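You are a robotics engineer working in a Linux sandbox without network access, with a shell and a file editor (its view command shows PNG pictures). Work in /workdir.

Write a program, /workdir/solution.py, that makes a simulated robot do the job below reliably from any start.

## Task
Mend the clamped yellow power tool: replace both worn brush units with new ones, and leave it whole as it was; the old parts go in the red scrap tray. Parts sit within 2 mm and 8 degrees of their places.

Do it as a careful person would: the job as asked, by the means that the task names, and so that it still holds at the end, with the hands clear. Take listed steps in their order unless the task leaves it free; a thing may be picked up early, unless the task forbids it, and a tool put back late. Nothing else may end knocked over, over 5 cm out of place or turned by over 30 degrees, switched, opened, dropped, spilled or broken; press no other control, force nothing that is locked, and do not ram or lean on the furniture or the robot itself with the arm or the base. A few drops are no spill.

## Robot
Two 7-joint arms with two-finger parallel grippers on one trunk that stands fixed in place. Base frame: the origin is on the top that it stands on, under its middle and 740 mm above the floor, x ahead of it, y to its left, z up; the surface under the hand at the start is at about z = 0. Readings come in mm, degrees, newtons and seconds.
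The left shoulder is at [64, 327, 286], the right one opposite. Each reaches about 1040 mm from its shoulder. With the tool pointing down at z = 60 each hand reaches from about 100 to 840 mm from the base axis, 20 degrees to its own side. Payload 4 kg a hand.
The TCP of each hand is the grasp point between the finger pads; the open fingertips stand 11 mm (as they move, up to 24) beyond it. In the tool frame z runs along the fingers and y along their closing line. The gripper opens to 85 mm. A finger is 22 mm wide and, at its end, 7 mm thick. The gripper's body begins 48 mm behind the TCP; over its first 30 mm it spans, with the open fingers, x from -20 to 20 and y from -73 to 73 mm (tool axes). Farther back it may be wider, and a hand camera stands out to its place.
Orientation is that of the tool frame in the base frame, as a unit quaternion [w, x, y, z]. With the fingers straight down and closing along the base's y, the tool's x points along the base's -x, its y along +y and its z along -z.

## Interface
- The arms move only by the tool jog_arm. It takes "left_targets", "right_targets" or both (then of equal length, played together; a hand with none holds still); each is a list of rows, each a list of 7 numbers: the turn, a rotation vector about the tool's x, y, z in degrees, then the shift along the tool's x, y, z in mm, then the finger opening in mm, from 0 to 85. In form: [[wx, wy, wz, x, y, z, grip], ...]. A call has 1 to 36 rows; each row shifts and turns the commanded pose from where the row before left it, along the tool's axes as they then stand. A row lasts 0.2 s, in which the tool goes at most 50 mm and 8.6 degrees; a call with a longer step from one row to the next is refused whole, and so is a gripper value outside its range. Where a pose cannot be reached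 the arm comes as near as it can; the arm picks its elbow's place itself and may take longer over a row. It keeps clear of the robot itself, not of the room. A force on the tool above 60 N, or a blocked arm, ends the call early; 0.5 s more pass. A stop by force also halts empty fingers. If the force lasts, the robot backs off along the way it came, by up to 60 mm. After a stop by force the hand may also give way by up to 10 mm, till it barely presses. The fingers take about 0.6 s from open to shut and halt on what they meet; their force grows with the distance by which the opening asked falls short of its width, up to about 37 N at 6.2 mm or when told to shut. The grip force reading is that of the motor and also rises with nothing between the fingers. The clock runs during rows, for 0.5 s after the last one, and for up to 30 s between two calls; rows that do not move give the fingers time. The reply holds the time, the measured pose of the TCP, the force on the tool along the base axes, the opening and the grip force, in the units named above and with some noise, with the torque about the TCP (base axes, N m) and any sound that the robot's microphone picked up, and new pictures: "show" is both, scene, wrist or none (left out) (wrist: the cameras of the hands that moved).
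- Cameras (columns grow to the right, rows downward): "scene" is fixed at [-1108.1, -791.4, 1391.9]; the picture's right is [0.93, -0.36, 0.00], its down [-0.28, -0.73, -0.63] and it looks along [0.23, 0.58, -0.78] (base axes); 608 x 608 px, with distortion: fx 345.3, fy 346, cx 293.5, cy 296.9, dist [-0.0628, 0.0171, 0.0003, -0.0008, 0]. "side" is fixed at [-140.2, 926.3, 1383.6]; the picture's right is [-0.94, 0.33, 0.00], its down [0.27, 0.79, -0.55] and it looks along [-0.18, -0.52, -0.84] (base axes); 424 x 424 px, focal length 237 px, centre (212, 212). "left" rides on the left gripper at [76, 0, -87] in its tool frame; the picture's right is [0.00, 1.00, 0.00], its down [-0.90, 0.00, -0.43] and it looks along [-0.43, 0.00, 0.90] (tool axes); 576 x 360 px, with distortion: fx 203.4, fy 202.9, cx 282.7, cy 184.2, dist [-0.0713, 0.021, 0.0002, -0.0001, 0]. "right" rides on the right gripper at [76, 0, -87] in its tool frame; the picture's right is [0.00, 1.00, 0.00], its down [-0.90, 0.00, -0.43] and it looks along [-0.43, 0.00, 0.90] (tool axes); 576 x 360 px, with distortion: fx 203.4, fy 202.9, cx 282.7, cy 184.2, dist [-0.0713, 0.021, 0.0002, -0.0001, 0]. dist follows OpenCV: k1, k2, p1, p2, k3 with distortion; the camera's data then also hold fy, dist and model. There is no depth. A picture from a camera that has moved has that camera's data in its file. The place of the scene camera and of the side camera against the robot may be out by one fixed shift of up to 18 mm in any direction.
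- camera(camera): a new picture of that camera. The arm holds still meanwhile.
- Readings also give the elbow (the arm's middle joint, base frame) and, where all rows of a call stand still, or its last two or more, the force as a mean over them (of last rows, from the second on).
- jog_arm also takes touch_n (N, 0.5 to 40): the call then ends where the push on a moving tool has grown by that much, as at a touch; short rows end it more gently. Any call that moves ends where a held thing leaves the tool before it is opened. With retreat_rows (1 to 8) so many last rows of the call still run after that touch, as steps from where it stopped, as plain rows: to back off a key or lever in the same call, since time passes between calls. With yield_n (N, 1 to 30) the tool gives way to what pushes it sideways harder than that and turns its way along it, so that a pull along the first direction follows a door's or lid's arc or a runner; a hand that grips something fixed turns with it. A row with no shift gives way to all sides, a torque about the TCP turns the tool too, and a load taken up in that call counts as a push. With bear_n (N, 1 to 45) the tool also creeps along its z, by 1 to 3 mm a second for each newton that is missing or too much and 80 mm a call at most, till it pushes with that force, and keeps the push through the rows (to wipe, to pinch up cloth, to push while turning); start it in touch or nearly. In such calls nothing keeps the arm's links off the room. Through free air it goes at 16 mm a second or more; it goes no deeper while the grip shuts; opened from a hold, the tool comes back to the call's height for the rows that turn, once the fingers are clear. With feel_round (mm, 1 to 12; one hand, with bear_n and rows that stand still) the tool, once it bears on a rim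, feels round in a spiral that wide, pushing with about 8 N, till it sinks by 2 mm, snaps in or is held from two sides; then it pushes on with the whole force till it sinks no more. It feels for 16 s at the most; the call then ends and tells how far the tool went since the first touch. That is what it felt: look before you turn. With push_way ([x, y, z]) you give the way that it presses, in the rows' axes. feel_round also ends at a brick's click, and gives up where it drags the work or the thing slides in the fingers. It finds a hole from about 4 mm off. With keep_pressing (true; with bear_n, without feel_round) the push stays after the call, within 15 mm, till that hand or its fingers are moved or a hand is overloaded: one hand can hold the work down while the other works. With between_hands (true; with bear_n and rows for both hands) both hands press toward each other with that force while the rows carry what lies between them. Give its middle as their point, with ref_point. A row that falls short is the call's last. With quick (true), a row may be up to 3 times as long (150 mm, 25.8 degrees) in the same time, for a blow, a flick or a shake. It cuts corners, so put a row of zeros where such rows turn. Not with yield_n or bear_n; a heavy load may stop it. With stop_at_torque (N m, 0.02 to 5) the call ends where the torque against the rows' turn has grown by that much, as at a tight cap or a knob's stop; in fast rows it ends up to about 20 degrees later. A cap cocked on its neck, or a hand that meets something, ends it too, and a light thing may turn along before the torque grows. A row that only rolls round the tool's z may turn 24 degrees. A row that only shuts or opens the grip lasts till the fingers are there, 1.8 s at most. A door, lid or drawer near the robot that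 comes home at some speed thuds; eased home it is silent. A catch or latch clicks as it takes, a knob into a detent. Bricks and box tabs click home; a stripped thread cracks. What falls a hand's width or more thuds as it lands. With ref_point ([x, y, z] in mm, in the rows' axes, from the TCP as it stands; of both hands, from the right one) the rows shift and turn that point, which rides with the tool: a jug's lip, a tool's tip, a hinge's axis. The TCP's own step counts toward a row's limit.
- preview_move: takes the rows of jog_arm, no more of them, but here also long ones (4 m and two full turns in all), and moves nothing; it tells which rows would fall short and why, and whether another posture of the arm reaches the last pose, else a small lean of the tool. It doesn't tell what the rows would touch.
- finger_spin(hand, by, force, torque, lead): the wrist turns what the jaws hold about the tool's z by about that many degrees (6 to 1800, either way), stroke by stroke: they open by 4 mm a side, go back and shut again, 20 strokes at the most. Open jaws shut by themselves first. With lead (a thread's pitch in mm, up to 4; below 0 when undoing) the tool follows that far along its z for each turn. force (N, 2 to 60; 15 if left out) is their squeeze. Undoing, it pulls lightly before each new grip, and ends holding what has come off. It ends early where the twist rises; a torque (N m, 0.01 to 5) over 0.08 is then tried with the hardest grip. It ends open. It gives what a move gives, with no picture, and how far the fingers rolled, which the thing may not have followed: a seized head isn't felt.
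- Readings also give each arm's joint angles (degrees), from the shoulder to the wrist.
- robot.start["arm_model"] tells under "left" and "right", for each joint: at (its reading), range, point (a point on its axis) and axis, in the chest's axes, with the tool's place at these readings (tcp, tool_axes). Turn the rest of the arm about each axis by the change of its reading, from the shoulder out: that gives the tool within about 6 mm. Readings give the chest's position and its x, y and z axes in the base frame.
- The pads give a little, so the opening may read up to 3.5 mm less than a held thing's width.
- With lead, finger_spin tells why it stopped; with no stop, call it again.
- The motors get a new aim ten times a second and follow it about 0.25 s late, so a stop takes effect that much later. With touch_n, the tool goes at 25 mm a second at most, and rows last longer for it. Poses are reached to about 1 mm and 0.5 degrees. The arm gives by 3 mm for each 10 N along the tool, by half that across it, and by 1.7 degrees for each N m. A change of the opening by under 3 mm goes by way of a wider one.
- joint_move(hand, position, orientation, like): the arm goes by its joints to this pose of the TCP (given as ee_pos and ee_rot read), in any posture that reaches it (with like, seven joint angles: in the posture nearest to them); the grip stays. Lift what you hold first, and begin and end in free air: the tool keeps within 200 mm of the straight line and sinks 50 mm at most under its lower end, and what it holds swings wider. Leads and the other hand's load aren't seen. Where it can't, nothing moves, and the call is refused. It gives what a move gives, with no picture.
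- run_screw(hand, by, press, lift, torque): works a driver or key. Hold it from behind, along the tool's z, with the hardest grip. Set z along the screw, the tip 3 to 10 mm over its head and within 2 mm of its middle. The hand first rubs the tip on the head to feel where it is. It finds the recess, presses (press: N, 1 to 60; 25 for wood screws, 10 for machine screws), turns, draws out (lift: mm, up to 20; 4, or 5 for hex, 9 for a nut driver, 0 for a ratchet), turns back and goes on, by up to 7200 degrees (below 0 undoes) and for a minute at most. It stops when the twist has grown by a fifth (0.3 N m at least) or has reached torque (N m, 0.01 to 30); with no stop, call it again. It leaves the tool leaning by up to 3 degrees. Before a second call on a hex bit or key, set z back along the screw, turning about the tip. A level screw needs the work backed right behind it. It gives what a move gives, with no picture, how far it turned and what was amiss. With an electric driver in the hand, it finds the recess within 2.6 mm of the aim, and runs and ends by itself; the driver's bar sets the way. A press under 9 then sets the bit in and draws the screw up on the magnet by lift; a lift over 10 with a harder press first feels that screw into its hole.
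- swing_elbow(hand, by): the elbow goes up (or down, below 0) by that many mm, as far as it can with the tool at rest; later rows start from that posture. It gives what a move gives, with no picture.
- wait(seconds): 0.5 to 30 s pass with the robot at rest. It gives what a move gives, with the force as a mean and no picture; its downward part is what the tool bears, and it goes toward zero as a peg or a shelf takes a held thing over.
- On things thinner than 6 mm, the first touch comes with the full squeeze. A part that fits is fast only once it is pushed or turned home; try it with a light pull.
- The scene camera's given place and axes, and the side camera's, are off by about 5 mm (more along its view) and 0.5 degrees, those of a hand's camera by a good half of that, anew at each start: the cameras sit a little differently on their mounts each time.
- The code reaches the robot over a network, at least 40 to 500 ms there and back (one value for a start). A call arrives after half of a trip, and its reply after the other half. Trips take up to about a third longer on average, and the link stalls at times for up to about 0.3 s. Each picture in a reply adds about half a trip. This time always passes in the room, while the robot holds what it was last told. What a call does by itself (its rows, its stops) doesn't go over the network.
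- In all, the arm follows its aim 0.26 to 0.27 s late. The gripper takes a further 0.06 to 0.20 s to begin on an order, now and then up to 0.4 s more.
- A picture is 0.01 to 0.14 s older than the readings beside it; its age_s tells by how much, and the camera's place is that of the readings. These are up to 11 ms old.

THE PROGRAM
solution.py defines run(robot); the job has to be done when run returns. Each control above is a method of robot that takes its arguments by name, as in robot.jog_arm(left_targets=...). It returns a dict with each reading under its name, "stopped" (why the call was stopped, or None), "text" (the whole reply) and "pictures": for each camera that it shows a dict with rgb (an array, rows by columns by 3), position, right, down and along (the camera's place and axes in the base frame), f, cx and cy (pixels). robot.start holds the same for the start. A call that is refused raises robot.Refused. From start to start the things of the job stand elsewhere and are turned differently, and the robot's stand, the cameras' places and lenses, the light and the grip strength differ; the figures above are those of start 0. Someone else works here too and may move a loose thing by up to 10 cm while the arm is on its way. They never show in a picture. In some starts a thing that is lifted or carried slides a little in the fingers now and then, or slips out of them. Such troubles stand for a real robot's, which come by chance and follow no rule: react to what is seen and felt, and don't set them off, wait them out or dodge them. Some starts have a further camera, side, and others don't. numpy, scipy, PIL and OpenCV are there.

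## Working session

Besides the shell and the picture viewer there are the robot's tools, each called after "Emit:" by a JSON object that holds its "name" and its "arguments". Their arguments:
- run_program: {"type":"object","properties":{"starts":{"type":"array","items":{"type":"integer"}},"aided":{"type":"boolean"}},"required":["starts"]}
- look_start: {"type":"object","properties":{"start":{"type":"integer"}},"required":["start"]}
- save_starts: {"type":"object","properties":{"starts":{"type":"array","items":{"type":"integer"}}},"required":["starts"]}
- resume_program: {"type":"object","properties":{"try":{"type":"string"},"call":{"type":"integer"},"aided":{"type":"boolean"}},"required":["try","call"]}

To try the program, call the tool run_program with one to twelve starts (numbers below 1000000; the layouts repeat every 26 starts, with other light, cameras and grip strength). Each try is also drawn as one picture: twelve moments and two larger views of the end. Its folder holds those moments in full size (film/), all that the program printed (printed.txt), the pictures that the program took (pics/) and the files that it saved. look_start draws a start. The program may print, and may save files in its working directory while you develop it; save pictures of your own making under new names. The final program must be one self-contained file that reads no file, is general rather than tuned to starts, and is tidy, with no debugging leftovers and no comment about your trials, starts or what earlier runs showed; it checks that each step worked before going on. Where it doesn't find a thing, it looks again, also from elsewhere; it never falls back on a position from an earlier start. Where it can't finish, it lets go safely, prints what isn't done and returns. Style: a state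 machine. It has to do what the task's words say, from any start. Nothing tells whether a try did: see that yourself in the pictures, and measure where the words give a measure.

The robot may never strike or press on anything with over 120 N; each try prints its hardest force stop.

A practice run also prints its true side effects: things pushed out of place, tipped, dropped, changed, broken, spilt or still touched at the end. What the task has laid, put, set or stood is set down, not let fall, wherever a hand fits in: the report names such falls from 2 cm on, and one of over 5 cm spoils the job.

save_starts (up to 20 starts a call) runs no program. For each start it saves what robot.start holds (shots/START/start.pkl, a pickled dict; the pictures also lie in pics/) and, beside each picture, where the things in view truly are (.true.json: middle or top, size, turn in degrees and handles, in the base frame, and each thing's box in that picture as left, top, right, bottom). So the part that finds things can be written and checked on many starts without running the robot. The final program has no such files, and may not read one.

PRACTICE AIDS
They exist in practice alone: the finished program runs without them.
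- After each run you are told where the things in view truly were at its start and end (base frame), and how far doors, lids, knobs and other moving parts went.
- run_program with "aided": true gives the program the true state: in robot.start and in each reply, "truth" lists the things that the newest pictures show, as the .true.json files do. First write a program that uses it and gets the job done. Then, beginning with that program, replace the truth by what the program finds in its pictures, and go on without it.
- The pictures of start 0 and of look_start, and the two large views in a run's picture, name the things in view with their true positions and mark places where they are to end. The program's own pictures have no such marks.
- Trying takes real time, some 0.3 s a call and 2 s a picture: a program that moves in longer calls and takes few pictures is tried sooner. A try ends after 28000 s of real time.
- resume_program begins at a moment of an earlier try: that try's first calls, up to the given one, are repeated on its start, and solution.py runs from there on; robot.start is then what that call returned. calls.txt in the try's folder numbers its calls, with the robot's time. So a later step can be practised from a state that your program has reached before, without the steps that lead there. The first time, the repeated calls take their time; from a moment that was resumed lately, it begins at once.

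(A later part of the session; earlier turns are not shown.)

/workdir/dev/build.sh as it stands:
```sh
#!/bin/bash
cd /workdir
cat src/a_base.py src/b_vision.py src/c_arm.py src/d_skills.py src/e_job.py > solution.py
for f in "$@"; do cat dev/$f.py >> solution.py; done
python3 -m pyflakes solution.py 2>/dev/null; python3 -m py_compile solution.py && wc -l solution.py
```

```bash
cd /workdir; cat dev/brief.sh; grep -n -v "^      " runs/054_start600001/log.txt | cut -c1-190 | sed -n 1,260p
```

```text
#!/bin/bash
# brief.sh DIR FIRST_STATE N
awk "/== $2/{f=1} f" $1/log.txt | grep -v "^   #.*open [0-9.]* [0-9.]*  $" | sed -e 's/| worn.*//' -e 's/| new  [^|]*//g' -e 's/| red .*//' -e 's/ new \[\[.*//' -e "s/cover=astray \['worn', 'worn'\] scrapped=0 real [0-9]*//" | cut -c1-210 | head -$3
1:cast (1.12, 1, 0.8, 0, 0)
2:== find_grinder cover=shut ['worn', 'worn'] scrapped=0 real 0 
3:   #2 t3 n10  [229.7  20.1 345.5] yaw 180.0 z[ 0.  0. -1.] f [0.0, 0.3, -0.5] open 85.2 0.1  
4:   #3 t5 n5 {'touch_n': 8} [229.9  19.8 330.3] yaw 180.0 z[ 0.  0. -1.] f [0.6, -0.2, -0.9] open 85.2 0.1  
5:   look 0 | new  [15.0, 106.0, 17.0] y-68.0 t0 | tail [151.0, 5.0, 68.0] y-90.0 t0 | red  [31.0, -210.0, 11.0] y-93.0 t0
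6:   #6 t8 n7  [230.1 -60.2 330.5] yaw 179.9 z[ 0.  0. -1.] f [-0.7, 0.0, 0.1] open 85.2 0.0  
7:   look 1 | new  [15.0, 106.0, 17.0] y-68.0 t0 | tail [151.0, 5.0, 68.0] y-90.0 t0 | red  [31.0, -210.0, 11.0] y-93.0 t0
10:== survey cover=shut ['worn', 'worn'] scrapped=0 real 12 
11:   #9 t12 n7  [194.1  12.1 329.9] yaw 180.0 z[ 0.  0. -1.] f [0.6, -0.3, -0.4] open 85.2 0.0  
12:   #10 t19 n33 {'touch_n': 8} [193.7  12.  170.6] yaw 180.0 z[ 0.  0. -1.] f [0.2, 0.2, 0.3] open 85.2 0.0  
13:   look 2 | tail [151.0, 5.0, 68.0] y-90.0 t0 | red  [31.0, -210.0, 11.0] y-93.0 t0
14:   #13 t22 n7  [193.6  57.8 171. ] yaw 179.9 z[-0.   -0.34 -0.94] f [-0.5, 0.7, 0.0] open 85.2 0.0  
15:   #14 t23 n4 {'touch_n': 8} [194.8  57.5 162.6] yaw 179.9 z[-0.   -0.34 -0.94] f [-0.6, 1.0, 0.5] open 85.2 0.1  
16:   look 3 | tail [151.0, 5.0, 68.0] y-90.0 t0 | red  [31.0, -210.0, 11.0] y-93.0 t0
17:   #17 t26 n4  [194.4  57.2 172. ] yaw 179.8 z[-0.   -0.34 -0.94] f [0.4, 0.3, -0.5] open 85.2 0.1  
18:   #18 t30 n16  [154.1 -27.9 172.6] yaw 90.2 z[-0. -0. -1.] f [-0.1, 0.2, -0.4] open 85.2 0.1  
19:   look 4 | new  [15.0, 106.0, 17.0] y-68.0 t0 | tail [151.0, 5.0, 68.0] y-90.0 t0 | red  [31.0, -210.0, 11.0] y-93.0 t0
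20:   #21 t32 n7  [154.4 -42.2 172. ] yaw 90.3 z[ 0.    0.26 -0.97] f [0.0, 0.0, 0.5] open 85.2 0.1  
21:   #22 t34 n6 {'touch_n': 8} [153.8 -43.1 151.9] yaw 90.2 z[-0.    0.26 -0.97] f [-0.4, -0.3, -0.7] open 85.2 0.1  
22:   look 5 | new  [15.0, 106.0, 17.0] y-68.0 t0 | new  [-2.0, 147.0, 17.0] y-60.0 t0 | tail [151.0, 5.0, 68.0] y-90.0 t0 | red  [31.0, -210.0, 11.0] y-93.0 t0
23:   #25 t37 n7  [154.6   6.9 152.4] yaw 90.2 z[-0.    0.01 -1.  ] f [1.4, 0.4, -0.2] open 85.2 0.1  
24:   #26 t40 n7 {'touch_n': 8} [154.3   7.1 123.1] yaw 90.2 z[-0.  0. -1.] f [-0.7, 0.5, -0.4] open 85.2 0.0  
25:   look 6 | new  [15.0, 106.0, 17.0] y-68.0 t0 | new  [-2.0, 147.0, 17.0] y-60.0 t0 | tail [151.0, 5.0, 68.0] y-90.0 t0 | red  [31.0, -210.0, 11.0] y-93.0 t0
26:   #29 t42 n7  [154.2   7.  214.9] yaw 90.2 z[-0.  0. -1.] f [0.2, -1.0, 0.2] open 85.2 0.0  
27:   #30 t46 n16  [114.4  -9.7 215.4] yaw 1.6 z[-0.25  0.17 -0.95] f [1.2, -0.3, 0.3] open 85.2 0.0  
28:   look 7 | new  [15.0, 106.0, 17.0] y-68.0 t0 | new  [-2.0, 147.0, 17.0] y-60.0 t0 | tail [151.0, 5.0, 68.0] y-90.0 t0 | red  [31.0, -210.0, 11.0] y-93.0 t0
29:   #33 t49 n7  [114.8  75.1 215.1] yaw -0.2 z[-0.26  0.   -0.97] f [-0.4, -0.5, 0.5] open 85.2 0.0  
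30:   look 8 | new  [15.0, 106.0, 17.0] y-68.0 t0 | new  [-2.0, 147.0, 17.0] y-60.0 t0 | tail [151.0, 5.0, 68.0] y-90.0 t0 | red  [31.0, -210.0, 11.0] y-93.0 t0
41:== open_cover cover=shut ['worn', 'worn'] scrapped=0 real 124 new [[-1,144],[14,105]] scra[[31,-212]]
42:   #36 t71 n16  [150.8   6.  214.7] yaw 89.9 z[-0.   -0.01 -1.  ] f [0.9, 0.5, 0.2] open 85.2 0.2  
43:   #37 t77 n23 {'touch_n': 8} [151.3   5.1 108. ] yaw 89.9 z[-0.   -0.01 -1.  ] f [-0.6, 0.3, -0.1] open 85.2 0.1  
44:   #38 t79 n9 {'touch_n': 4} [151.4   5.3  78.5] yaw 89.9 z[-0.   -0.01 -1.  ] f [0.6, 0.1, -0.4] open 85.2 0.1  
45:   #39 t81 n3  [151.2   5.3  78.8] yaw 89.9 z[-0.   -0.01 -1.  ] f [-0.7, 0.0, 0.6] open 58.1 25.7  
46:   #40 t82 n2  [151.2   5.3  78.8] yaw 89.9 z[-0.   -0.01 -1.  ] f [-1.4, -0.3, 0.9] open 58.1 25.7  
47:   look 9 | new  [15.0, 106.0, 17.0] y-68.0 t0 | tail [151.0, 5.0, 68.0] y-90.0 t0 | red  [31.0, -210.0, 11.0] y-93.0 t0
49:   #42 t85 n6  [151.4   5.6  92.5] yaw 89.9 z[-0.   -0.01 -1.  ] f [-1.5, -0.7, -0.1] open 58.1 25.7  heard: pop
50:   #43 t86 n5  [151.9   5.2 112.5] yaw 89.9 z[-0.   -0.01 -1.  ] f [-0.1, -0.4, -1.1] open 58.1 26.1  
51:== set_aside cover=astray ['worn', 'worn'] scrapped=0 real 157 new [[-1,144],[14,105]] scra[[31,-212]]
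52:   #45 t88 n4  [151.1   5.4 128.2] yaw 89.9 z[-0. -0. -1.] f [0.0, -0.8, 0.1] open 58.1 26.3  
53:   #46 t92 n16  [ 316.7 -323.9  127.6] yaw 0.6 z[-0.01 -0.02 -1.  ] f [0.2, 0.5, -0.9] open 58.1 26.2  
54:   #47 t96 n16 {'touch_n': 8} [ 317.  -323.8   59.1] yaw 0.5 z[-0.01 -0.02 -1.  ] f [-0.1, -0.8, -0.5] open 58.1 26.0  
55:   #48 t100 n21 {'touch_n': 3} [ 316.7 -324.6   23.4] yaw 0.5 z[-0.01 -0.02 -1.  ] f [-0.5, -0.2, 0.2] open 58.1 26.0 stopped in row 14 (right hand): the forc 
56:   #49 t102 n3  [ 316.8 -324.7   23.4] yaw 0.4 z[-0.02 -0.02 -1.  ] f [-0.3, 0.4, 0.0] open 74.1 0.0  
57:   #50 t104 n6  [ 316.9 -324.3   53.3] yaw 0.5 z[-0.02 -0.02 -1.  ] f [0.5, 0.1, -0.6] open 74.1 0.0  
58:== check_pockets cover=parked ['worn', 'worn'] scrapped=0 real 179 tail[[318,-324]] new [[-1,144],[14,105]] scra[[31,-212]]
59:   #52 t106 n8  [ 317.6 -324.4  150.5] yaw 0.6 z[-0.02 -0.01 -1.  ] f [-0.2, 0.2, -0.5] open 74.1 0.1  
60:   #53 t110 n16  [152.8 -28.5 150. ] yaw 89.8 z[-0. -0. -1.] f [-0.3, 0.1, 0.0] open 74.1 0.0  
61:   look 10 | new  [15.0, 106.0, 17.0] y-68.0 t0 | tail [316.0, -324.0, 12.0] y-179.0 t0 | worn [168.0, 17.0, 59.0] y-90.0 t0 | worn [134.0, 17.0, 59.0] y90.0 t0 | red  [31.0, -210.0, 11.0
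64:== pull_unit cover=parked ['worn', 'worn'] scrapped=0 real 188 tail[[318,-324]] new [[-1,144],[14,105]] scra[[31,-212]]
65:   #56 t113 n3  [152.8 -28.5 150. ] yaw 89.7 z[-0. -0. -1.] f [0.5, 0.0, 1.4] open 30.0 0.0  
66:   #57 t117 n16  [173.8  17.2 150.2] yaw 179.8 z[-0.  0. -1.] f [-0.6, 0.1, 0.5] open 30.0 0.0  
67:   #58 t120 n10 {'touch_n': 8} [172.5  17.4 106.5] yaw 179.8 z[-0.  0. -1.] f [0.0, -0.2, -0.2] open 30.0 0.0  
68:   #59 t122 n6 {'touch_n': 4} [172.1  17.3  86.9] yaw 179.8 z[-0.  0. -1.] f [1.0, -2.1, 0.4] open 30.0 0.0  
69:   #60 t124 n3  [172.2  17.7  87.5] yaw 179.8 z[-0.  0. -1.] f [-0.9, 1.0, 1.6] open 16.0 25.1  
70:   #61 t125 n2  [172.2  17.7  87.5] yaw 179.8 z[-0.  0. -1.] f [0.5, 0.1, 2.3] open 16.0 25.9  
71:   #62 t127 n6  [172.7  18.2 102.2] yaw 179.8 z[-0.  0. -1.] f [0.6, 0.9, -0.4] open 16.0 25.8  
72:== scrap_unit cover=parked ['empty', 'worn'] scrapped=0 real 204 tail[[318,-324]] new [[-1,144],[14,105]] scra[[31,-212]]
73:   #64 t129 n6  [172.5  17.3 146.2] yaw 179.8 z[-0.  0. -1.] f [-0.3, -0.5, 0.6] open 16.0 25.7  
74:   #65 t132 n12  [  40.5 -185.9  146.2] yaw -177.8 z[ 0.26 -0.26 -0.93] f [-0.7, 0.0, 0.1] open 16.0 25.8  
75:   #66 t135 n11 {'touch_n': 8} [  40.3 -186.6   97.9] yaw -177.8 z[ 0.26 -0.26 -0.93] f [0.1, -0.7, -0.6] open 16.0 25.7  
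76:   look 11 | tail [316.0, -324.0, 12.0] y-179.0 t0 | worn [44.0, -195.0, 70.0] y-92.0 t23 | worn [134.0, 17.0, 59.0] y90.0 t0 | red  [31.0, -210.0, 11.0] y-93.0 t0
79:   #69 t137 n4  [  41.7 -198.1   97.3] yaw -176.9 z[ 0.31 -0.31 -0.9 ] f [-1.0, -0.1, -0.2] open 16.0 25.7  
80:   #70 t140 n8 {'touch_n': 8} [  42.  -198.4   68.4] yaw -176.9 z[ 0.31 -0.31 -0.9 ] f [0.6, 0.4, -0.2] open 16.0 26.3  
81:   #71 t142 n16 {'touch_n': 3} [  41.6 -198.3   45.9] yaw -176.9 z[ 0.31 -0.31 -0.9 ] f [0.2, 0.0, 1.0] open 16.0 25.7 stopped in row 10 (right hand): the forc 
82:   #72 t144 n3  [  41.6 -198.3   45.9] yaw -176.9 z[ 0.31 -0.31 -0.9 ] f [-0.6, 0.2, 0.5] open 31.9 0.0  
83:   #73 t146 n6  [  32.4 -189.2   72.1] yaw -176.9 z[ 0.31 -0.31 -0.9 ] f [-0.8, -0.1, 0.4] open 31.9 0.1  
84:== check_tray cover=parked ['empty', 'worn'] scrapped=0 real 232 tail[[318,-324]] new [[-1,144],[14,105]] scra[[31,-207]]
85:   #75 t148 n5  [  32.3 -188.7   97.5] yaw -176.9 z[ 0.31 -0.31 -0.9 ] f [0.9, -0.3, -0.4] open 31.9 0.0  
86:   #76 t150 n4  [  39.3 -180.6   97.4] yaw -177.7 z[ 0.27 -0.27 -0.92] f [-0.6, 0.5, 0.3] open 31.9 0.0  
87:   look 12 | tail [316.0, -324.0, 12.0] y-179.0 t0 | worn [52.0, -213.0, 17.0] y-92.0 t0 | worn [134.0, 17.0, 59.0] y90.0 t0 | red  [31.0, -210.0, 11.0] y-93.0 t0
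90:== check_pockets cover=parked ['empty', 'worn'] scrapped=1 real 238 tail[[318,-324]] new [[-1,144],[14,105]] scra[[31,-213]]
91:   #79 t152 n6  [  39.  -180.5  150.4] yaw -177.7 z[ 0.27 -0.27 -0.92] f [-0.1, 0.7, -0.5] open 31.9 0.0  
92:   #80 t156 n16  [151.9 -29.1 149.9] yaw 90.2 z[ 0.  0. -1.] f [-1.5, 1.1, 0.1] open 31.9 0.1  
93:   look 13 | new  [15.0, 106.0, 17.0] y-68.0 t0 | tail [316.0, -324.0, 12.0] y-179.0 t0 | worn [134.0, 17.0, 59.0] y90.0 t0 | red  [31.0, -210.0, 11.0] y-93.0 t0
96:== pull_unit cover=parked ['empty', 'worn'] scrapped=1 real 246 tail[[318,-324]] new [[-1,144],[14,105]] scra[[31,-213]]
97:   #83 t159 n3  [151.9 -29.2 149.9] yaw 90.2 z[ 0.  0. -1.] f [-0.2, -1.2, 0.0] open 30.3 0.0  
98:   #84 t163 n16  [129.2  16.5 150.3] yaw 179.8 z[ 0. -0. -1.] f [0.0, 0.0, -0.6] open 30.3 0.1  
99:   #85 t165 n10 {'touch_n': 8} [130.   16.8 107. ] yaw 179.8 z[ 0. -0. -1.] f [-0.7, 0.0, 0.1] open 30.3 0.0  
100:   #86 t167 n6 {'touch_n': 4} [129.2  17.4  86.2] yaw 179.8 z[-0.  0. -1.] f [0.1, -0.7, -0.1] open 30.3 0.2  
101:   #87 t169 n3  [129.3  17.2  86.3] yaw 179.8 z[-0.  0. -1.] f [0.0, 0.4, 1.0] open 16.2 25.7  
102:   #88 t170 n2  [129.3  17.2  86.3] yaw 179.8 z[-0.01  0.   -1.  ] f [0.2, -0.7, -0.5] open 16.2 25.9  
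103:   #89 t172 n6  [129.4  17.5 101.4] yaw 179.8 z[-0.01  0.   -1.  ] f [-0.4, 0.2, 0.2] open 16.2 26.1  
104:== scrap_unit cover=parked ['empty', 'empty'] scrapped=1 real 263 tail[[318,-324]] new [[-1,144],[14,105]] scra[[31,-213]]
105:   #91 t175 n6  [129.5  17.6 145.7] yaw 179.8 z[-0.  0. -1.] f [1.0, -0.5, -0.1] open 16.2 25.7  
106:   #92 t178 n11  [  40.8 -187.2  145.5] yaw -177.5 z[ 0.26 -0.27 -0.93] f [0.1, 0.2, 0.4] open 16.2 25.8  
107:   #93 t181 n11 {'touch_n': 8} [  40.5 -186.6   98.1] yaw -177.7 z[ 0.27 -0.26 -0.93] f [-0.7, -0.4, -0.2] open 16.2 26.0  
108:   look 14 | tail [316.0, -324.0, 12.0] y-179.0 t0 | worn [52.0, -213.0, 17.0] y-92.0 t0 | worn [52.0, -194.0, 74.0] y88.0 t22 | red  [31.0, -210.0, 11.0] y-93.0 t0
111:   #96 t183 n6  [   3.2 -199.3   97.3] yaw -176.7 z[ 0.31 -0.31 -0.9 ] f [-0.3, 0.4, -0.3] open 16.2 26.2  
112:   #97 t186 n8 {'touch_n': 8} [   2.7 -198.8   65.8] yaw -176.7 z[ 0.31 -0.31 -0.9 ] f [0.0, -0.7, 0.1] open 16.2 25.7  
113:   #98 t188 n16 {'touch_n': 3} [   2.7 -199.    42.8] yaw -176.7 z[ 0.31 -0.31 -0.9 ] f [-0.6, 0.1, 1.6] open 16.2 25.6 stopped in row 10 (right hand): the forc 
114:   #99 t190 n3  [   2.8 -199.    42.8] yaw -176.7 z[ 0.31 -0.31 -0.9 ] f [0.4, 0.2, 0.2] open 32.1 0.0  
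115:   #100 t192 n6  [  -7.1 -189.4   70.2] yaw -176.7 z[ 0.31 -0.31 -0.9 ] f [0.2, 0.2, 0.0] open 32.1 0.0  
116:== check_tray cover=parked ['empty', 'empty'] scrapped=1 real 290 tail[[318,-324]] new [[-1,144],[14,105]] scra[[31,-207]]
117:   #102 t194 n5  [  -7.  -189.    97.1] yaw -176.7 z[ 0.31 -0.31 -0.9 ] f [0.2, -0.1, 0.7] open 32.1 0.0  
118:   #103 t196 n6  [  39.5 -180.9   98.1] yaw -178.0 z[ 0.27 -0.27 -0.92] f [0.0, -0.2, -0.2] open 32.1 0.0  
119:   look 15 | tail [316.0, -324.0, 12.0] y-179.0 t0 | worn [52.0, -213.0, 17.0] y-92.0 t0 | worn [23.0, -216.0, 17.0] y88.0 t0 | red  [31.0, -210.0, 11.0] y-93.0 t0
122:== check_pockets cover=parked ['empty', 'empty'] scrapped=2 real 298 tail[[318,-324]] new [[-1,144],[14,105]] scra[[31,-213]]
123:   #106 t199 n6  [  39.7 -181.3  150. ] yaw -178.0 z[ 0.27 -0.27 -0.93] f [0.2, 0.5, 0.4] open 32.1 0.1  
124:   #107 t203 n16  [150.8 -29.9 150.7] yaw 89.7 z[ 0. -0. -1.] f [0.4, -0.4, 0.2] open 32.1 0.1  
125:   look 16 | new  [15.0, 106.0, 17.0] y-68.0 t0 | tail [316.0, -324.0, 12.0] y-179.0 t0 | red  [31.0, -210.0, 11.0] y-93.0 t0
128:== fetch_unit cover=parked ['empty', 'empty'] scrapped=2 real 306 tail[[318,-324]] new [[-1,144],[14,105]] scra[[31,-213]]
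129:   #110 t205 n2  [151.2 -29.7 152.6] yaw 89.6 z[ 0. -0. -1.] f [0.6, 0.2, -0.5] open 32.1 0.0  
130:   #111 t209 n16  [ 34.7 144.  152.6] yaw 180.0 z[ 0.  0. -1.] f [0.3, 0.6, 0.9] open 32.1 0.1  
131:   #112 t212 n13 {'touch_n': 8} [ 35.3 143.9  95.6] yaw 180.0 z[ 0.  0. -1.] f [-1.2, 0.2, -0.3] open 32.1 0.0  
132:   look 17 | new  [15.0, 106.0, 17.0] y-68.0 t0 | new  [-2.0, 147.0, 17.0] y-60.0 t0 | tail [316.0, -324.0, 12.0] y-179.0 t0 | red  [31.0, -210.0, 11.0] y-93.0 t0
134:   #115 t217 n3  [ 35.2 144.   95.7] yaw 180.0 z[ 0.  0. -1.] f [-0.3, -0.2, 0.0] open 32.1 0.1  
135:   #116 t220 n8  [  2.5 148.7  95.3] yaw -149.9 z[-0.  0. -1.] f [0.5, -0.6, 0.2] open 32.1 0.0  
136:   #117 t222 n9 {'touch_n': 8} [  3.  148.2  61.5] yaw -149.9 z[-0.  0. -1.] f [-0.4, 0.0, -0.4] open 32.1 0.0  
137:   look 18 | new  [15.0, 106.0, 17.0] y-68.0 t0 | new  [-2.0, 147.0, 17.0] y-60.0 t0 | tail [316.0, -324.0, 12.0] y-179.0 t0 | red  [31.0, -210.0, 11.0] y-93.0 t0
140:   #119 t226 n2  [  1.6 148.8  64.1] yaw -149.3 z[-0.  0. -1.] f [0.4, -0.4, 0.1] open 32.1 0.1  
141:   #120 t228 n6 {'touch_n': 4} [  1.9 148.4  44.1] yaw -149.3 z[-0.  0. -1.] f [0.8, -0.2, -0.1] open 32.1 0.1  
142:   look 19 | new  [15.0, 106.0, 17.0] y-68.0 t0 | new  [-2.0, 147.0, 17.0] y-60.0 t0 | tail [316.0, -324.0, 12.0] y-179.0 t0 | red  [31.0, -210.0, 11.0] y-93.0 t0
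144:   #122 t230 n3  [  1.9 148.4  44.2] yaw -149.3 z[-0.  0. -1.] f [1.2, 0.2, 0.8] open 15.8 25.7  
145:   #123 t232 n2  [  1.9 148.4  44.2] yaw -149.3 z[-0.  0. -1.] f [-0.1, -0.6, 0.4] open 15.8 25.9  
146:   #124 t233 n5  [  2.3 148.8  58.3] yaw -149.3 z[-0.  0. -1.] f [0.3, -0.1, 0.1] open 15.8 25.6  
147:== seat_unit cover=parked ['empty', 'empty'] scrapped=2 real 346 tail[[318,-324]] new [[17,104]] scra[[31,-213]]
148:   #126 t236 n7  [  1.5 148.9 152.6] yaw -149.3 z[-0.  0. -1.] f [-0.6, 0.3, -0.3] open 15.8 26.0  
149:   #127 t239 n11  [171.5  17.4 152.7] yaw 179.9 z[-0.   -0.01 -1.  ] f [-0.2, 0.4, 0.6] open 15.8 25.6  
150:   #128 t241 n8 {'touch_n': 8} [171.7  17.4 119.9] yaw 179.9 z[-0.   -0.01 -1.  ] f [0.0, 0.0, 0.4] open 15.8 25.9  
151:   look 20 | new  [168.0, 17.0, 93.0] y-90.0 t1 | tail [316.0, -324.0, 12.0] y-179.0 t0 | worn [52.0, -213.0, 17.0] y-92.0 t0 | worn [23.0, -216.0, 17.0] y88.0 t0 | red  [31.0, -210.0, 1
153:   #130 t243 n5  [171.6  17.2 101.8] yaw 180.0 z[ 0.  0. -1.] f [0.4, 0.7, 0.1] open 15.8 25.9  
154:   #131 t246 n10 {'touch_n': 6} [172.4  17.5  86.3] yaw 180.0 z[ 0.  0. -1.] f [0.2, -0.2, 1.0] open 15.8 25.8 stopped in row 10 (right hand): the forc 
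155:   #132 t248 n6 {'touch_n': 10} [172.5  17.5  86.3] yaw 180.0 z[ 0.  0. -1.] f [-0.4, 0.3, 1.1] open 15.8 25.4 stopped in row 6 (right hand): the force 
156:   #133 t250 n3  [172.5  17.5  86.3] yaw 180.0 z[ 0.  0. -1.] f [-0.7, 0.1, 0.1] open 28.1 0.0  
157:   #134 t252 n4  [172.4  17.7 101. ] yaw 180.0 z[ 0.  0. -1.] f [0.4, 0.6, -0.7] open 28.1 0.0  
158:== press_unit cover=parked ['loose', 'empty'] scrapped=2 real 372 tail[[318,-324]] new [[17,104]] scra[[31,-213]]
159:   #136 t254 n5  [171.9  17.2 124.9] yaw 180.0 z[ 0.  0. -1.] f [-0.8, 0.1, -0.6] open 28.1 0.0  
160:   #137 t255 n3  [171.9  17.2 124.8] yaw 180.0 z[ 0.  0. -1.] f [-0.4, -0.4, -0.9] open 0.2 20.0  
161:   #138 t257 n6 {'touch_n': 8} [171.   17.1 104.4] yaw 180.0 z[-0.   -0.01 -1.  ] f [0.3, 0.6, 0.0] open 0.2 20.7  
162:   #139 t260 n12 {'touch_n': 12} [171.1  16.4  94.8] yaw 180.0 z[-0.   -0.01 -1.  ] f [-1.0, 0.1, 1.5] open 0.2 21.0 stopped in row 12 (right hand): the forc 
163:   #140 t262 n4  [171.9  17.3 110.3] yaw 180.0 z[ 0.   -0.01 -1.  ] f [-0.8, 0.4, 0.2] open 0.2 20.9  
165:== check_pockets cover=parked ['new', 'empty'] scrapped=2 real 383 tail[[318,-324]] new [[17,104]] scra[[31,-213]]
166:   #142 t264 n6  [171.6  16.5 150.8] yaw 180.0 z[-0.01 -0.   -1.  ] f [0.5, 0.0, 0.6] open 0.2 20.2  
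167:   #143 t268 n16  [151.7 -29.3 149.9] yaw 90.3 z[-0.  0. -1.] f [0.9, 0.9, -0.1] open 0.2 20.4  
168:   look 21 | new  [15.0, 106.0, 17.0] y-68.0 t0 | new  [168.0, 17.0, 59.0] y-90.0 t0 | tail [316.0, -324.0, 12.0] y-179.0 t0 | red  [31.0, -210.0, 11.0] y-93.0 t0
171:== fetch_unit cover=parked ['new', 'empty'] scrapped=2 real 392 tail[[318,-324]] new [[17,104]] scra[[31,-213]]
172:   #146 t273 n16  [ 52.  103.9 151.3] yaw 180.0 z[ 0.  0. -1.] f [-0.4, 0.7, 0.5] open 0.2 20.5  
173:   #147 t276 n13 {'touch_n': 8} [ 51.9 104.4  95.6] yaw 180.0 z[ 0.  0. -1.] f [-0.3, -1.4, 0.4] open 0.2 20.5  
174:   look 22 | new  [15.0, 106.0, 17.0] y-68.0 t0 | tail [316.0, -324.0, 12.0] y-179.0 t0 | red  [31.0, -210.0, 11.0] y-93.0 t0
176:   #150 t282 n3  [ 51.9 104.3  95.7] yaw 179.9 z[ 0.  0. -1.] f [-0.6, 0.0, 0.1] open 31.9 0.0  
177:   #151 t284 n7  [ 19.3 107.7  95.9] yaw -165.2 z[-0.  0. -1.] f [0.6, 0.7, 0.5] open 31.9 0.1  
178:   #152 t287 n9 {'touch_n': 8} [ 19.6 107.2  60.4] yaw -165.2 z[-0.  0. -1.] f [0.0, -0.5, 0.9] open 31.9 0.0  
179:   look 23 | new  [15.0, 106.0, 17.0] y-68.0 t0 | tail [316.0, -324.0, 12.0] y-179.0 t0 | red  [31.0, -210.0, 11.0] y-93.0 t0
182:   #154 t291 n3  [ 18.3 108.6  64.6] yaw -156.6 z[ 0.  0. -1.] f [0.1, -0.8, -0.1] open 31.9 0.0  
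183:   #155 t293 n6 {'touch_n': 4} [ 18.1 107.8  45.2] yaw -156.7 z[ 0.  0. -1.] f [-0.5, 0.4, 0.9] open 31.9 0.0  
184:   look 24 | new  [15.0, 106.0, 17.0] y-68.0 t0 | tail [316.0, -324.0, 12.0] y-179.0 t0 | red  [31.0, -210.0, 11.0] y-93.0 t0
186:   #157 t295 n3  [ 17.4 108.4  45.4] yaw -156.7 z[ 0.  0. -1.] f [0.1, -0.3, 0.3] open 16.0 23.6  
187:   #158 t296 n2  [ 17.4 108.3  45.4] yaw -156.7 z[ 0.  0. -1.] f [-0.6, 0.2, 0.3] open 16.0 23.5  
188:   #159 t298 n5  [ 18.5 108.4  59.6] yaw -156.7 z[ 0.  0. -1.] f [0.1, 0.2, -0.3] open 16.0 23.9  
189:== seat_unit cover=parked ['new', 'empty'] scrapped=2 real 428 tail[[318,-324]] scra[[31,-213]]
191:   #163 t301 n7  [ 17.9 108.  145.8] yaw -156.7 z[ 0.  0. -1.] f [0.0, 0.0, -0.4] open 16.0 23.5  
192:   #164 t308 n30  [129.3  17.  146.1] yaw 0.0 z[-0.  0. -1.] f [-0.1, -0.3, -0.5] open 16.0 23.5  
193:   #165 t310 n7 {'touch_n': 8} [128.9  16.9 118.4] yaw 0.1 z[-0.  0. -1.] f [-0.2, -0.3, -0.1] open 16.0 23.6  
194:   look 25 | new  [132.0, 17.0, 90.0] y91.0 t0 | new  [168.0, 17.0, 59.0] y-90.0 t0 | tail [316.0, -324.0, 12.0] y-179.0 t0 | worn [52.0, -213.0, 17.0] y-92.0 t0 | worn [23.0, -216.0, 17
196:   #167 t312 n5  [130.   17.1 101.3] yaw 0.0 z[-0.  0. -1.] f [0.2, 0.3, -1.4] open 16.0 24.0  
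197:   #168 t315 n10 {'touch_n': 6} [130.   16.6  87.4] yaw 0.0 z[ 0.01 -0.   -1.  ] f [0.0, -0.8, 0.8] open 16.0 23.8 stopped in row 10 (right hand): the forc 
198:   #169 t317 n6 {'touch_n': 10} [130.   16.8  87.4] yaw 0.0 z[ 0. -0. -1.] f [0.6, -0.7, 1.3] open 16.0 23.8 stopped in row 6 (right hand): the force 
199:   #170 t319 n3  [130.   16.8  87.4] yaw 0.0 z[ 0. -0. -1.] f [-0.1, 0.4, -0.6] open 27.8 0.1  
200:   #171 t321 n4  [130.2  17.  102.8] yaw 0.0 z[ 0.01  0.   -1.  ] f [0.1, 0.7, 0.4] open 27.8 0.1  
201:== press_unit cover=parked ['new', 'loose'] scrapped=2 real 460 tail[[318,-324]] scra[[31,-213]]
202:   #173 t323 n5  [129.4  16.9 126.8] yaw 0.0 z[ 0. -0. -1.] f [-0.1, -0.2, 1.1] open 27.8 0.0  
203:   #174 t324 n3  [129.5  17.1 126.8] yaw 0.0 z[ 0. -0. -1.] f [-0.4, -0.7, 0.9] open 0.0 19.9  
204:   #175 t326 n6 {'touch_n': 8} [130.5  16.8 105.1] yaw 0.0 z[-0.  0. -1.] f [0.1, -0.3, -0.5] open 0.0 20.2  
205:   #176 t330 n13 {'touch_n': 12} [130.4  16.8  94.8] yaw 0.0 z[-0.  0. -1.] f [-0.2, 0.4, 1.4] open 0.0 16.2 stopped in row 12 (right hand): the forc 
206:   #177 t331 n4  [129.5  16.7 110.2] yaw 0.0 z[-0.  0. -1.] f [0.1, 1.2, -0.6] open 0.0 20.4  
208:== check_pockets cover=parked ['new', 'new'] scrapped=2 real 472 tail[[318,-324]] scra[[31,-213]]
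209:   #179 t334 n6  [130.   16.6 150.7] yaw 0.0 z[-0.  0. -1.] f [-0.4, 0.9, -0.7] open 0.0 20.6  
210:   #180 t338 n16  [150.5 -29.8 150. ] yaw 89.7 z[ 0.    0.01 -1.  ] f [0.3, 0.6, -0.3] open 0.0 20.1  
211:   look 26 | new  [134.0, 17.0, 59.0] y91.0 t0 | new  [168.0, 17.0, 59.0] y-90.0 t0 | tail [316.0, -324.0, 12.0] y-179.0 t0 | red  [31.0, -210.0, 11.0] y-93.0 t0
214:== fetch_cover cover=parked ['new', 'new'] scrapped=2 real 479 tail[[318,-324]] scra[[31,-213]]
215:   #183 t342 n16  [ 353.3 -324.   150.2] yaw 179.8 z[-0.  0. -1.] f [0.0, -1.0, 0.0] open 0.0 20.0  
216:   #184 t346 n13 {'touch_n': 8} [ 353.2 -324.3   94.7] yaw -179.8 z[-0.  0. -1.] f [0.1, -0.1, 0.1] open 0.0 20.0  
217:   look 27 | tail [316.0, -324.0, 12.0] y-179.0 t0 | red  [31.0, -210.0, 11.0] y-93.0 t0
220:   #188 t348 n4  [ 352.6 -323.9  110. ] yaw -179.9 z[-0.  0. -1.] f [-0.3, -0.5, -0.3] open 0.0 20.4  
221:   #189 t350 n3  [ 352.5 -323.9  109.8] yaw -179.9 z[-0.  0. -1.] f [0.9, 0.3, -0.1] open 72.1 0.1  
222:   #190 t356 n27  [ 315.2 -323.7  109.6] yaw 0.1 z[-0.2   0.   -0.98] f [-0.2, -0.3, 0.2] open 72.1 0.1  
223:   #191 t359 n10 {'touch_n': 8} [ 315.2 -324.5   67. ] yaw 0.1 z[-0.2  -0.   -0.98] f [0.3, 0.3, -0.1] open 72.1 0.2  
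224:   look 28 | new  [134.0, 17.0, 59.0] y91.0 t0 | tail [316.0, -324.0, 12.0] y-179.0 t0 | worn [52.0, -213.0, 17.0] y-92.0 t0 | worn [23.0, -216.0, 17.0] y88.0 t0
227:   #193 t361 n2  [ 317.9 -324.9   66.8] yaw 0.6 z[-0.2  -0.   -0.98] f [-0.4, 0.8, -1.1] open 72.1 0.0  
228:   #194 t364 n13 {'touch_n': 4} [ 317.3 -324.2   21. ] yaw 0.6 z[-0.2  -0.   -0.98] f [-0.1, -0.4, 0.9] open 72.1 0.1  
229:   look 29 | tail [316.0, -324.0, 12.0] y-179.0 t0 | red  [31.0, -210.0, 11.0] y-93.0 t0
231:   #196 t367 n3  [ 317.7 -324.2   21.5] yaw 0.6 z[-0.2  -0.   -0.98] f [0.9, 0.1, 1.5] open 58.0 25.6  
232:   #197 t368 n2  [ 317.7 -324.2   21.5] yaw 0.6 z[-0.2  -0.   -0.98] f [1.1, 0.5, 1.6] open 58.0 25.5  
233:   #198 t370 n5  [ 317.2 -324.7   35.7] yaw 0.6 z[-0.2  -0.   -0.98] f [-1.1, 0.2, -0.1] open 58.0 25.8  
234:== close_cover cover=astray ['new', 'new'] scrapped=2 real 516 scra[[31,-213]]
235:   #200 t372 n7  [ 318.1 -324.   127.8] yaw 0.6 z[-0.2  -0.   -0.98] f [-0.3, -1.1, -0.7] open 58.0 25.6  
236:   #201 t376 n16  [151.8   1.5 127.4] yaw 89.7 z[-0.02 -0.2  -0.98] f [-0.5, 0.0, -0.5] open 58.0 25.8  
237:   #202 t378 n4 {'touch_n': 8} [151.9   1.6 117.4] yaw 89.7 z[-0.02 -0.2  -0.98] f [0.0, 0.4, -0.5] open 58.0 26.0  
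238:   look 30 | new  [134.0, 17.0, 59.0] y91.0 t0 | new  [168.0, 17.0, 59.0] y-90.0 t0 | tail [152.0, 0.0, 109.0] y-91.0 t1 | red  [31.0, -210.0, 11.0] y-93.0 t0
240:   #204 t380 n5  [152.1   3.5 103. ] yaw 89.8 z[-0.03 -0.21 -0.98] f [-0.3, 0.5, 0.2] open 58.0 26.0  
241:   #205 t382 n7 {'touch_n': 5} [151.9   5.2  84.7] yaw 89.8 z[-0.03 -0.21 -0.98] f [-0.1, 0.7, -0.6] open 58.0 25.7  
242:   #206 t385 n11 {'touch_n': 15} [151.2   5.9  77.1] yaw 89.8 z[-0.01 -0.21 -0.98] f [-0.6, 1.5, 0.2] open 58.0 25.4 stopped in row 11 (right hand): the forc 
243:   #207 t387 n3  [152.    4.8  77.1] yaw 89.9 z[-0.02 -0.22 -0.98] f [0.0, -0.1, -0.6] open 73.9 0.1  
244:   #208 t389 n6  [152.5  11.8 111.8] yaw 89.8 z[-0.02 -0.21 -0.98] f [0.0, 0.7, -0.2] open 73.9 0.0  
245:== press_cover cover=on ['new', 'new'] scrapped=2 real 541 tail[[151,6]] scra[[31,-213]]
246:   #210 t391 n4  [152.1  12.3 123.7] yaw 89.8 z[-0.02 -0.21 -0.98] f [0.0, 0.6, 0.5] open 73.9 0.0  
247:   #211 t393 n3  [152.1  12.3 123.6] yaw 89.9 z[-0.02 -0.22 -0.98] f [-0.1, 0.0, 0.2] open 0.1 20.7  
248:   #212 t395 n6  [151.8   5.5 124.2] yaw 89.8 z[-0. -0. -1.] f [-0.1, -1.1, 0.0] open 0.1 21.5  
249:   #213 t396 n4 {'touch_n': 8} [151.2   4.8 114. ] yaw 89.9 z[-0.01 -0.   -1.  ] f [0.2, -0.3, 0.8] open 0.1 20.7  
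250:   #214 t400 n12 {'touch_n': 17} [151.1   5.  104.1] yaw 89.8 z[-0.01 -0.   -1.  ] f [0.0, -0.2, 2.5] open 0.1 15.9 stopped in row 12 (right hand): the forc heard: snap
251:   #215 t401 n4  [151.1   6.  119.5] yaw 89.8 z[-0. -0. -1.] f [0.0, 0.5, 0.1] open 0.1 20.9  
253:   #217 t403 n5  [151.3   5.5 150.3] yaw 89.8 z[-0.01 -0.   -1.  ] f [0.0, -0.6, 0.3] open 0.1 21.2  
254:   #218 t405 n6  [151.5 -28.5 150.9] yaw 90.3 z[-0. -0. -1.] f [0.2, -0.1, 0.7] open 0.1 21.4  
255:   look 31 | tail [151.0, 5.0, 68.0] y-90.0 t0 | red  [31.0, -210.0, 11.0] y-93.0 t0
257:== end cover=shut ['new', 'new'] scrapped=2 real 559 tail[[151,6]] scra[[31,-213]]
258:   #221 t409 n10  [151.2 -29.2 329.2] yaw 90.3 z[-0. -0. -1.] f [-0.8, 0.3, -0.5] open 0.1 21.2  
259:   #222 t413 n16  [230.4  19.6 330. ] yaw 179.9 z[ 0.  0. -1.] f [-0.3, -0.2, 0.0] open 0.1 20.5  
260:   #223 t415 n3  [230.3  19.6 330. ] yaw 179.9 z[ 0.  0. -1.] f [-0.9, 0.2, 0.0] open 85.0 0.1  
```

```bash
cd /workdir; dev/build.sh; awk 'length>120' solution.py; grep -n -i -E "trace|truth|open\(|pickle|debug|start [0-9]|TODO" solution.py; cp solution.py tmp/solution_055.py; rm -rf tmp/src_v055; cp -r src tmp/src_v055; md5sum solution.py
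```

```text
1252 solution.py
13f5c96236557aad0346edcb0f12b8be  solution.py
```

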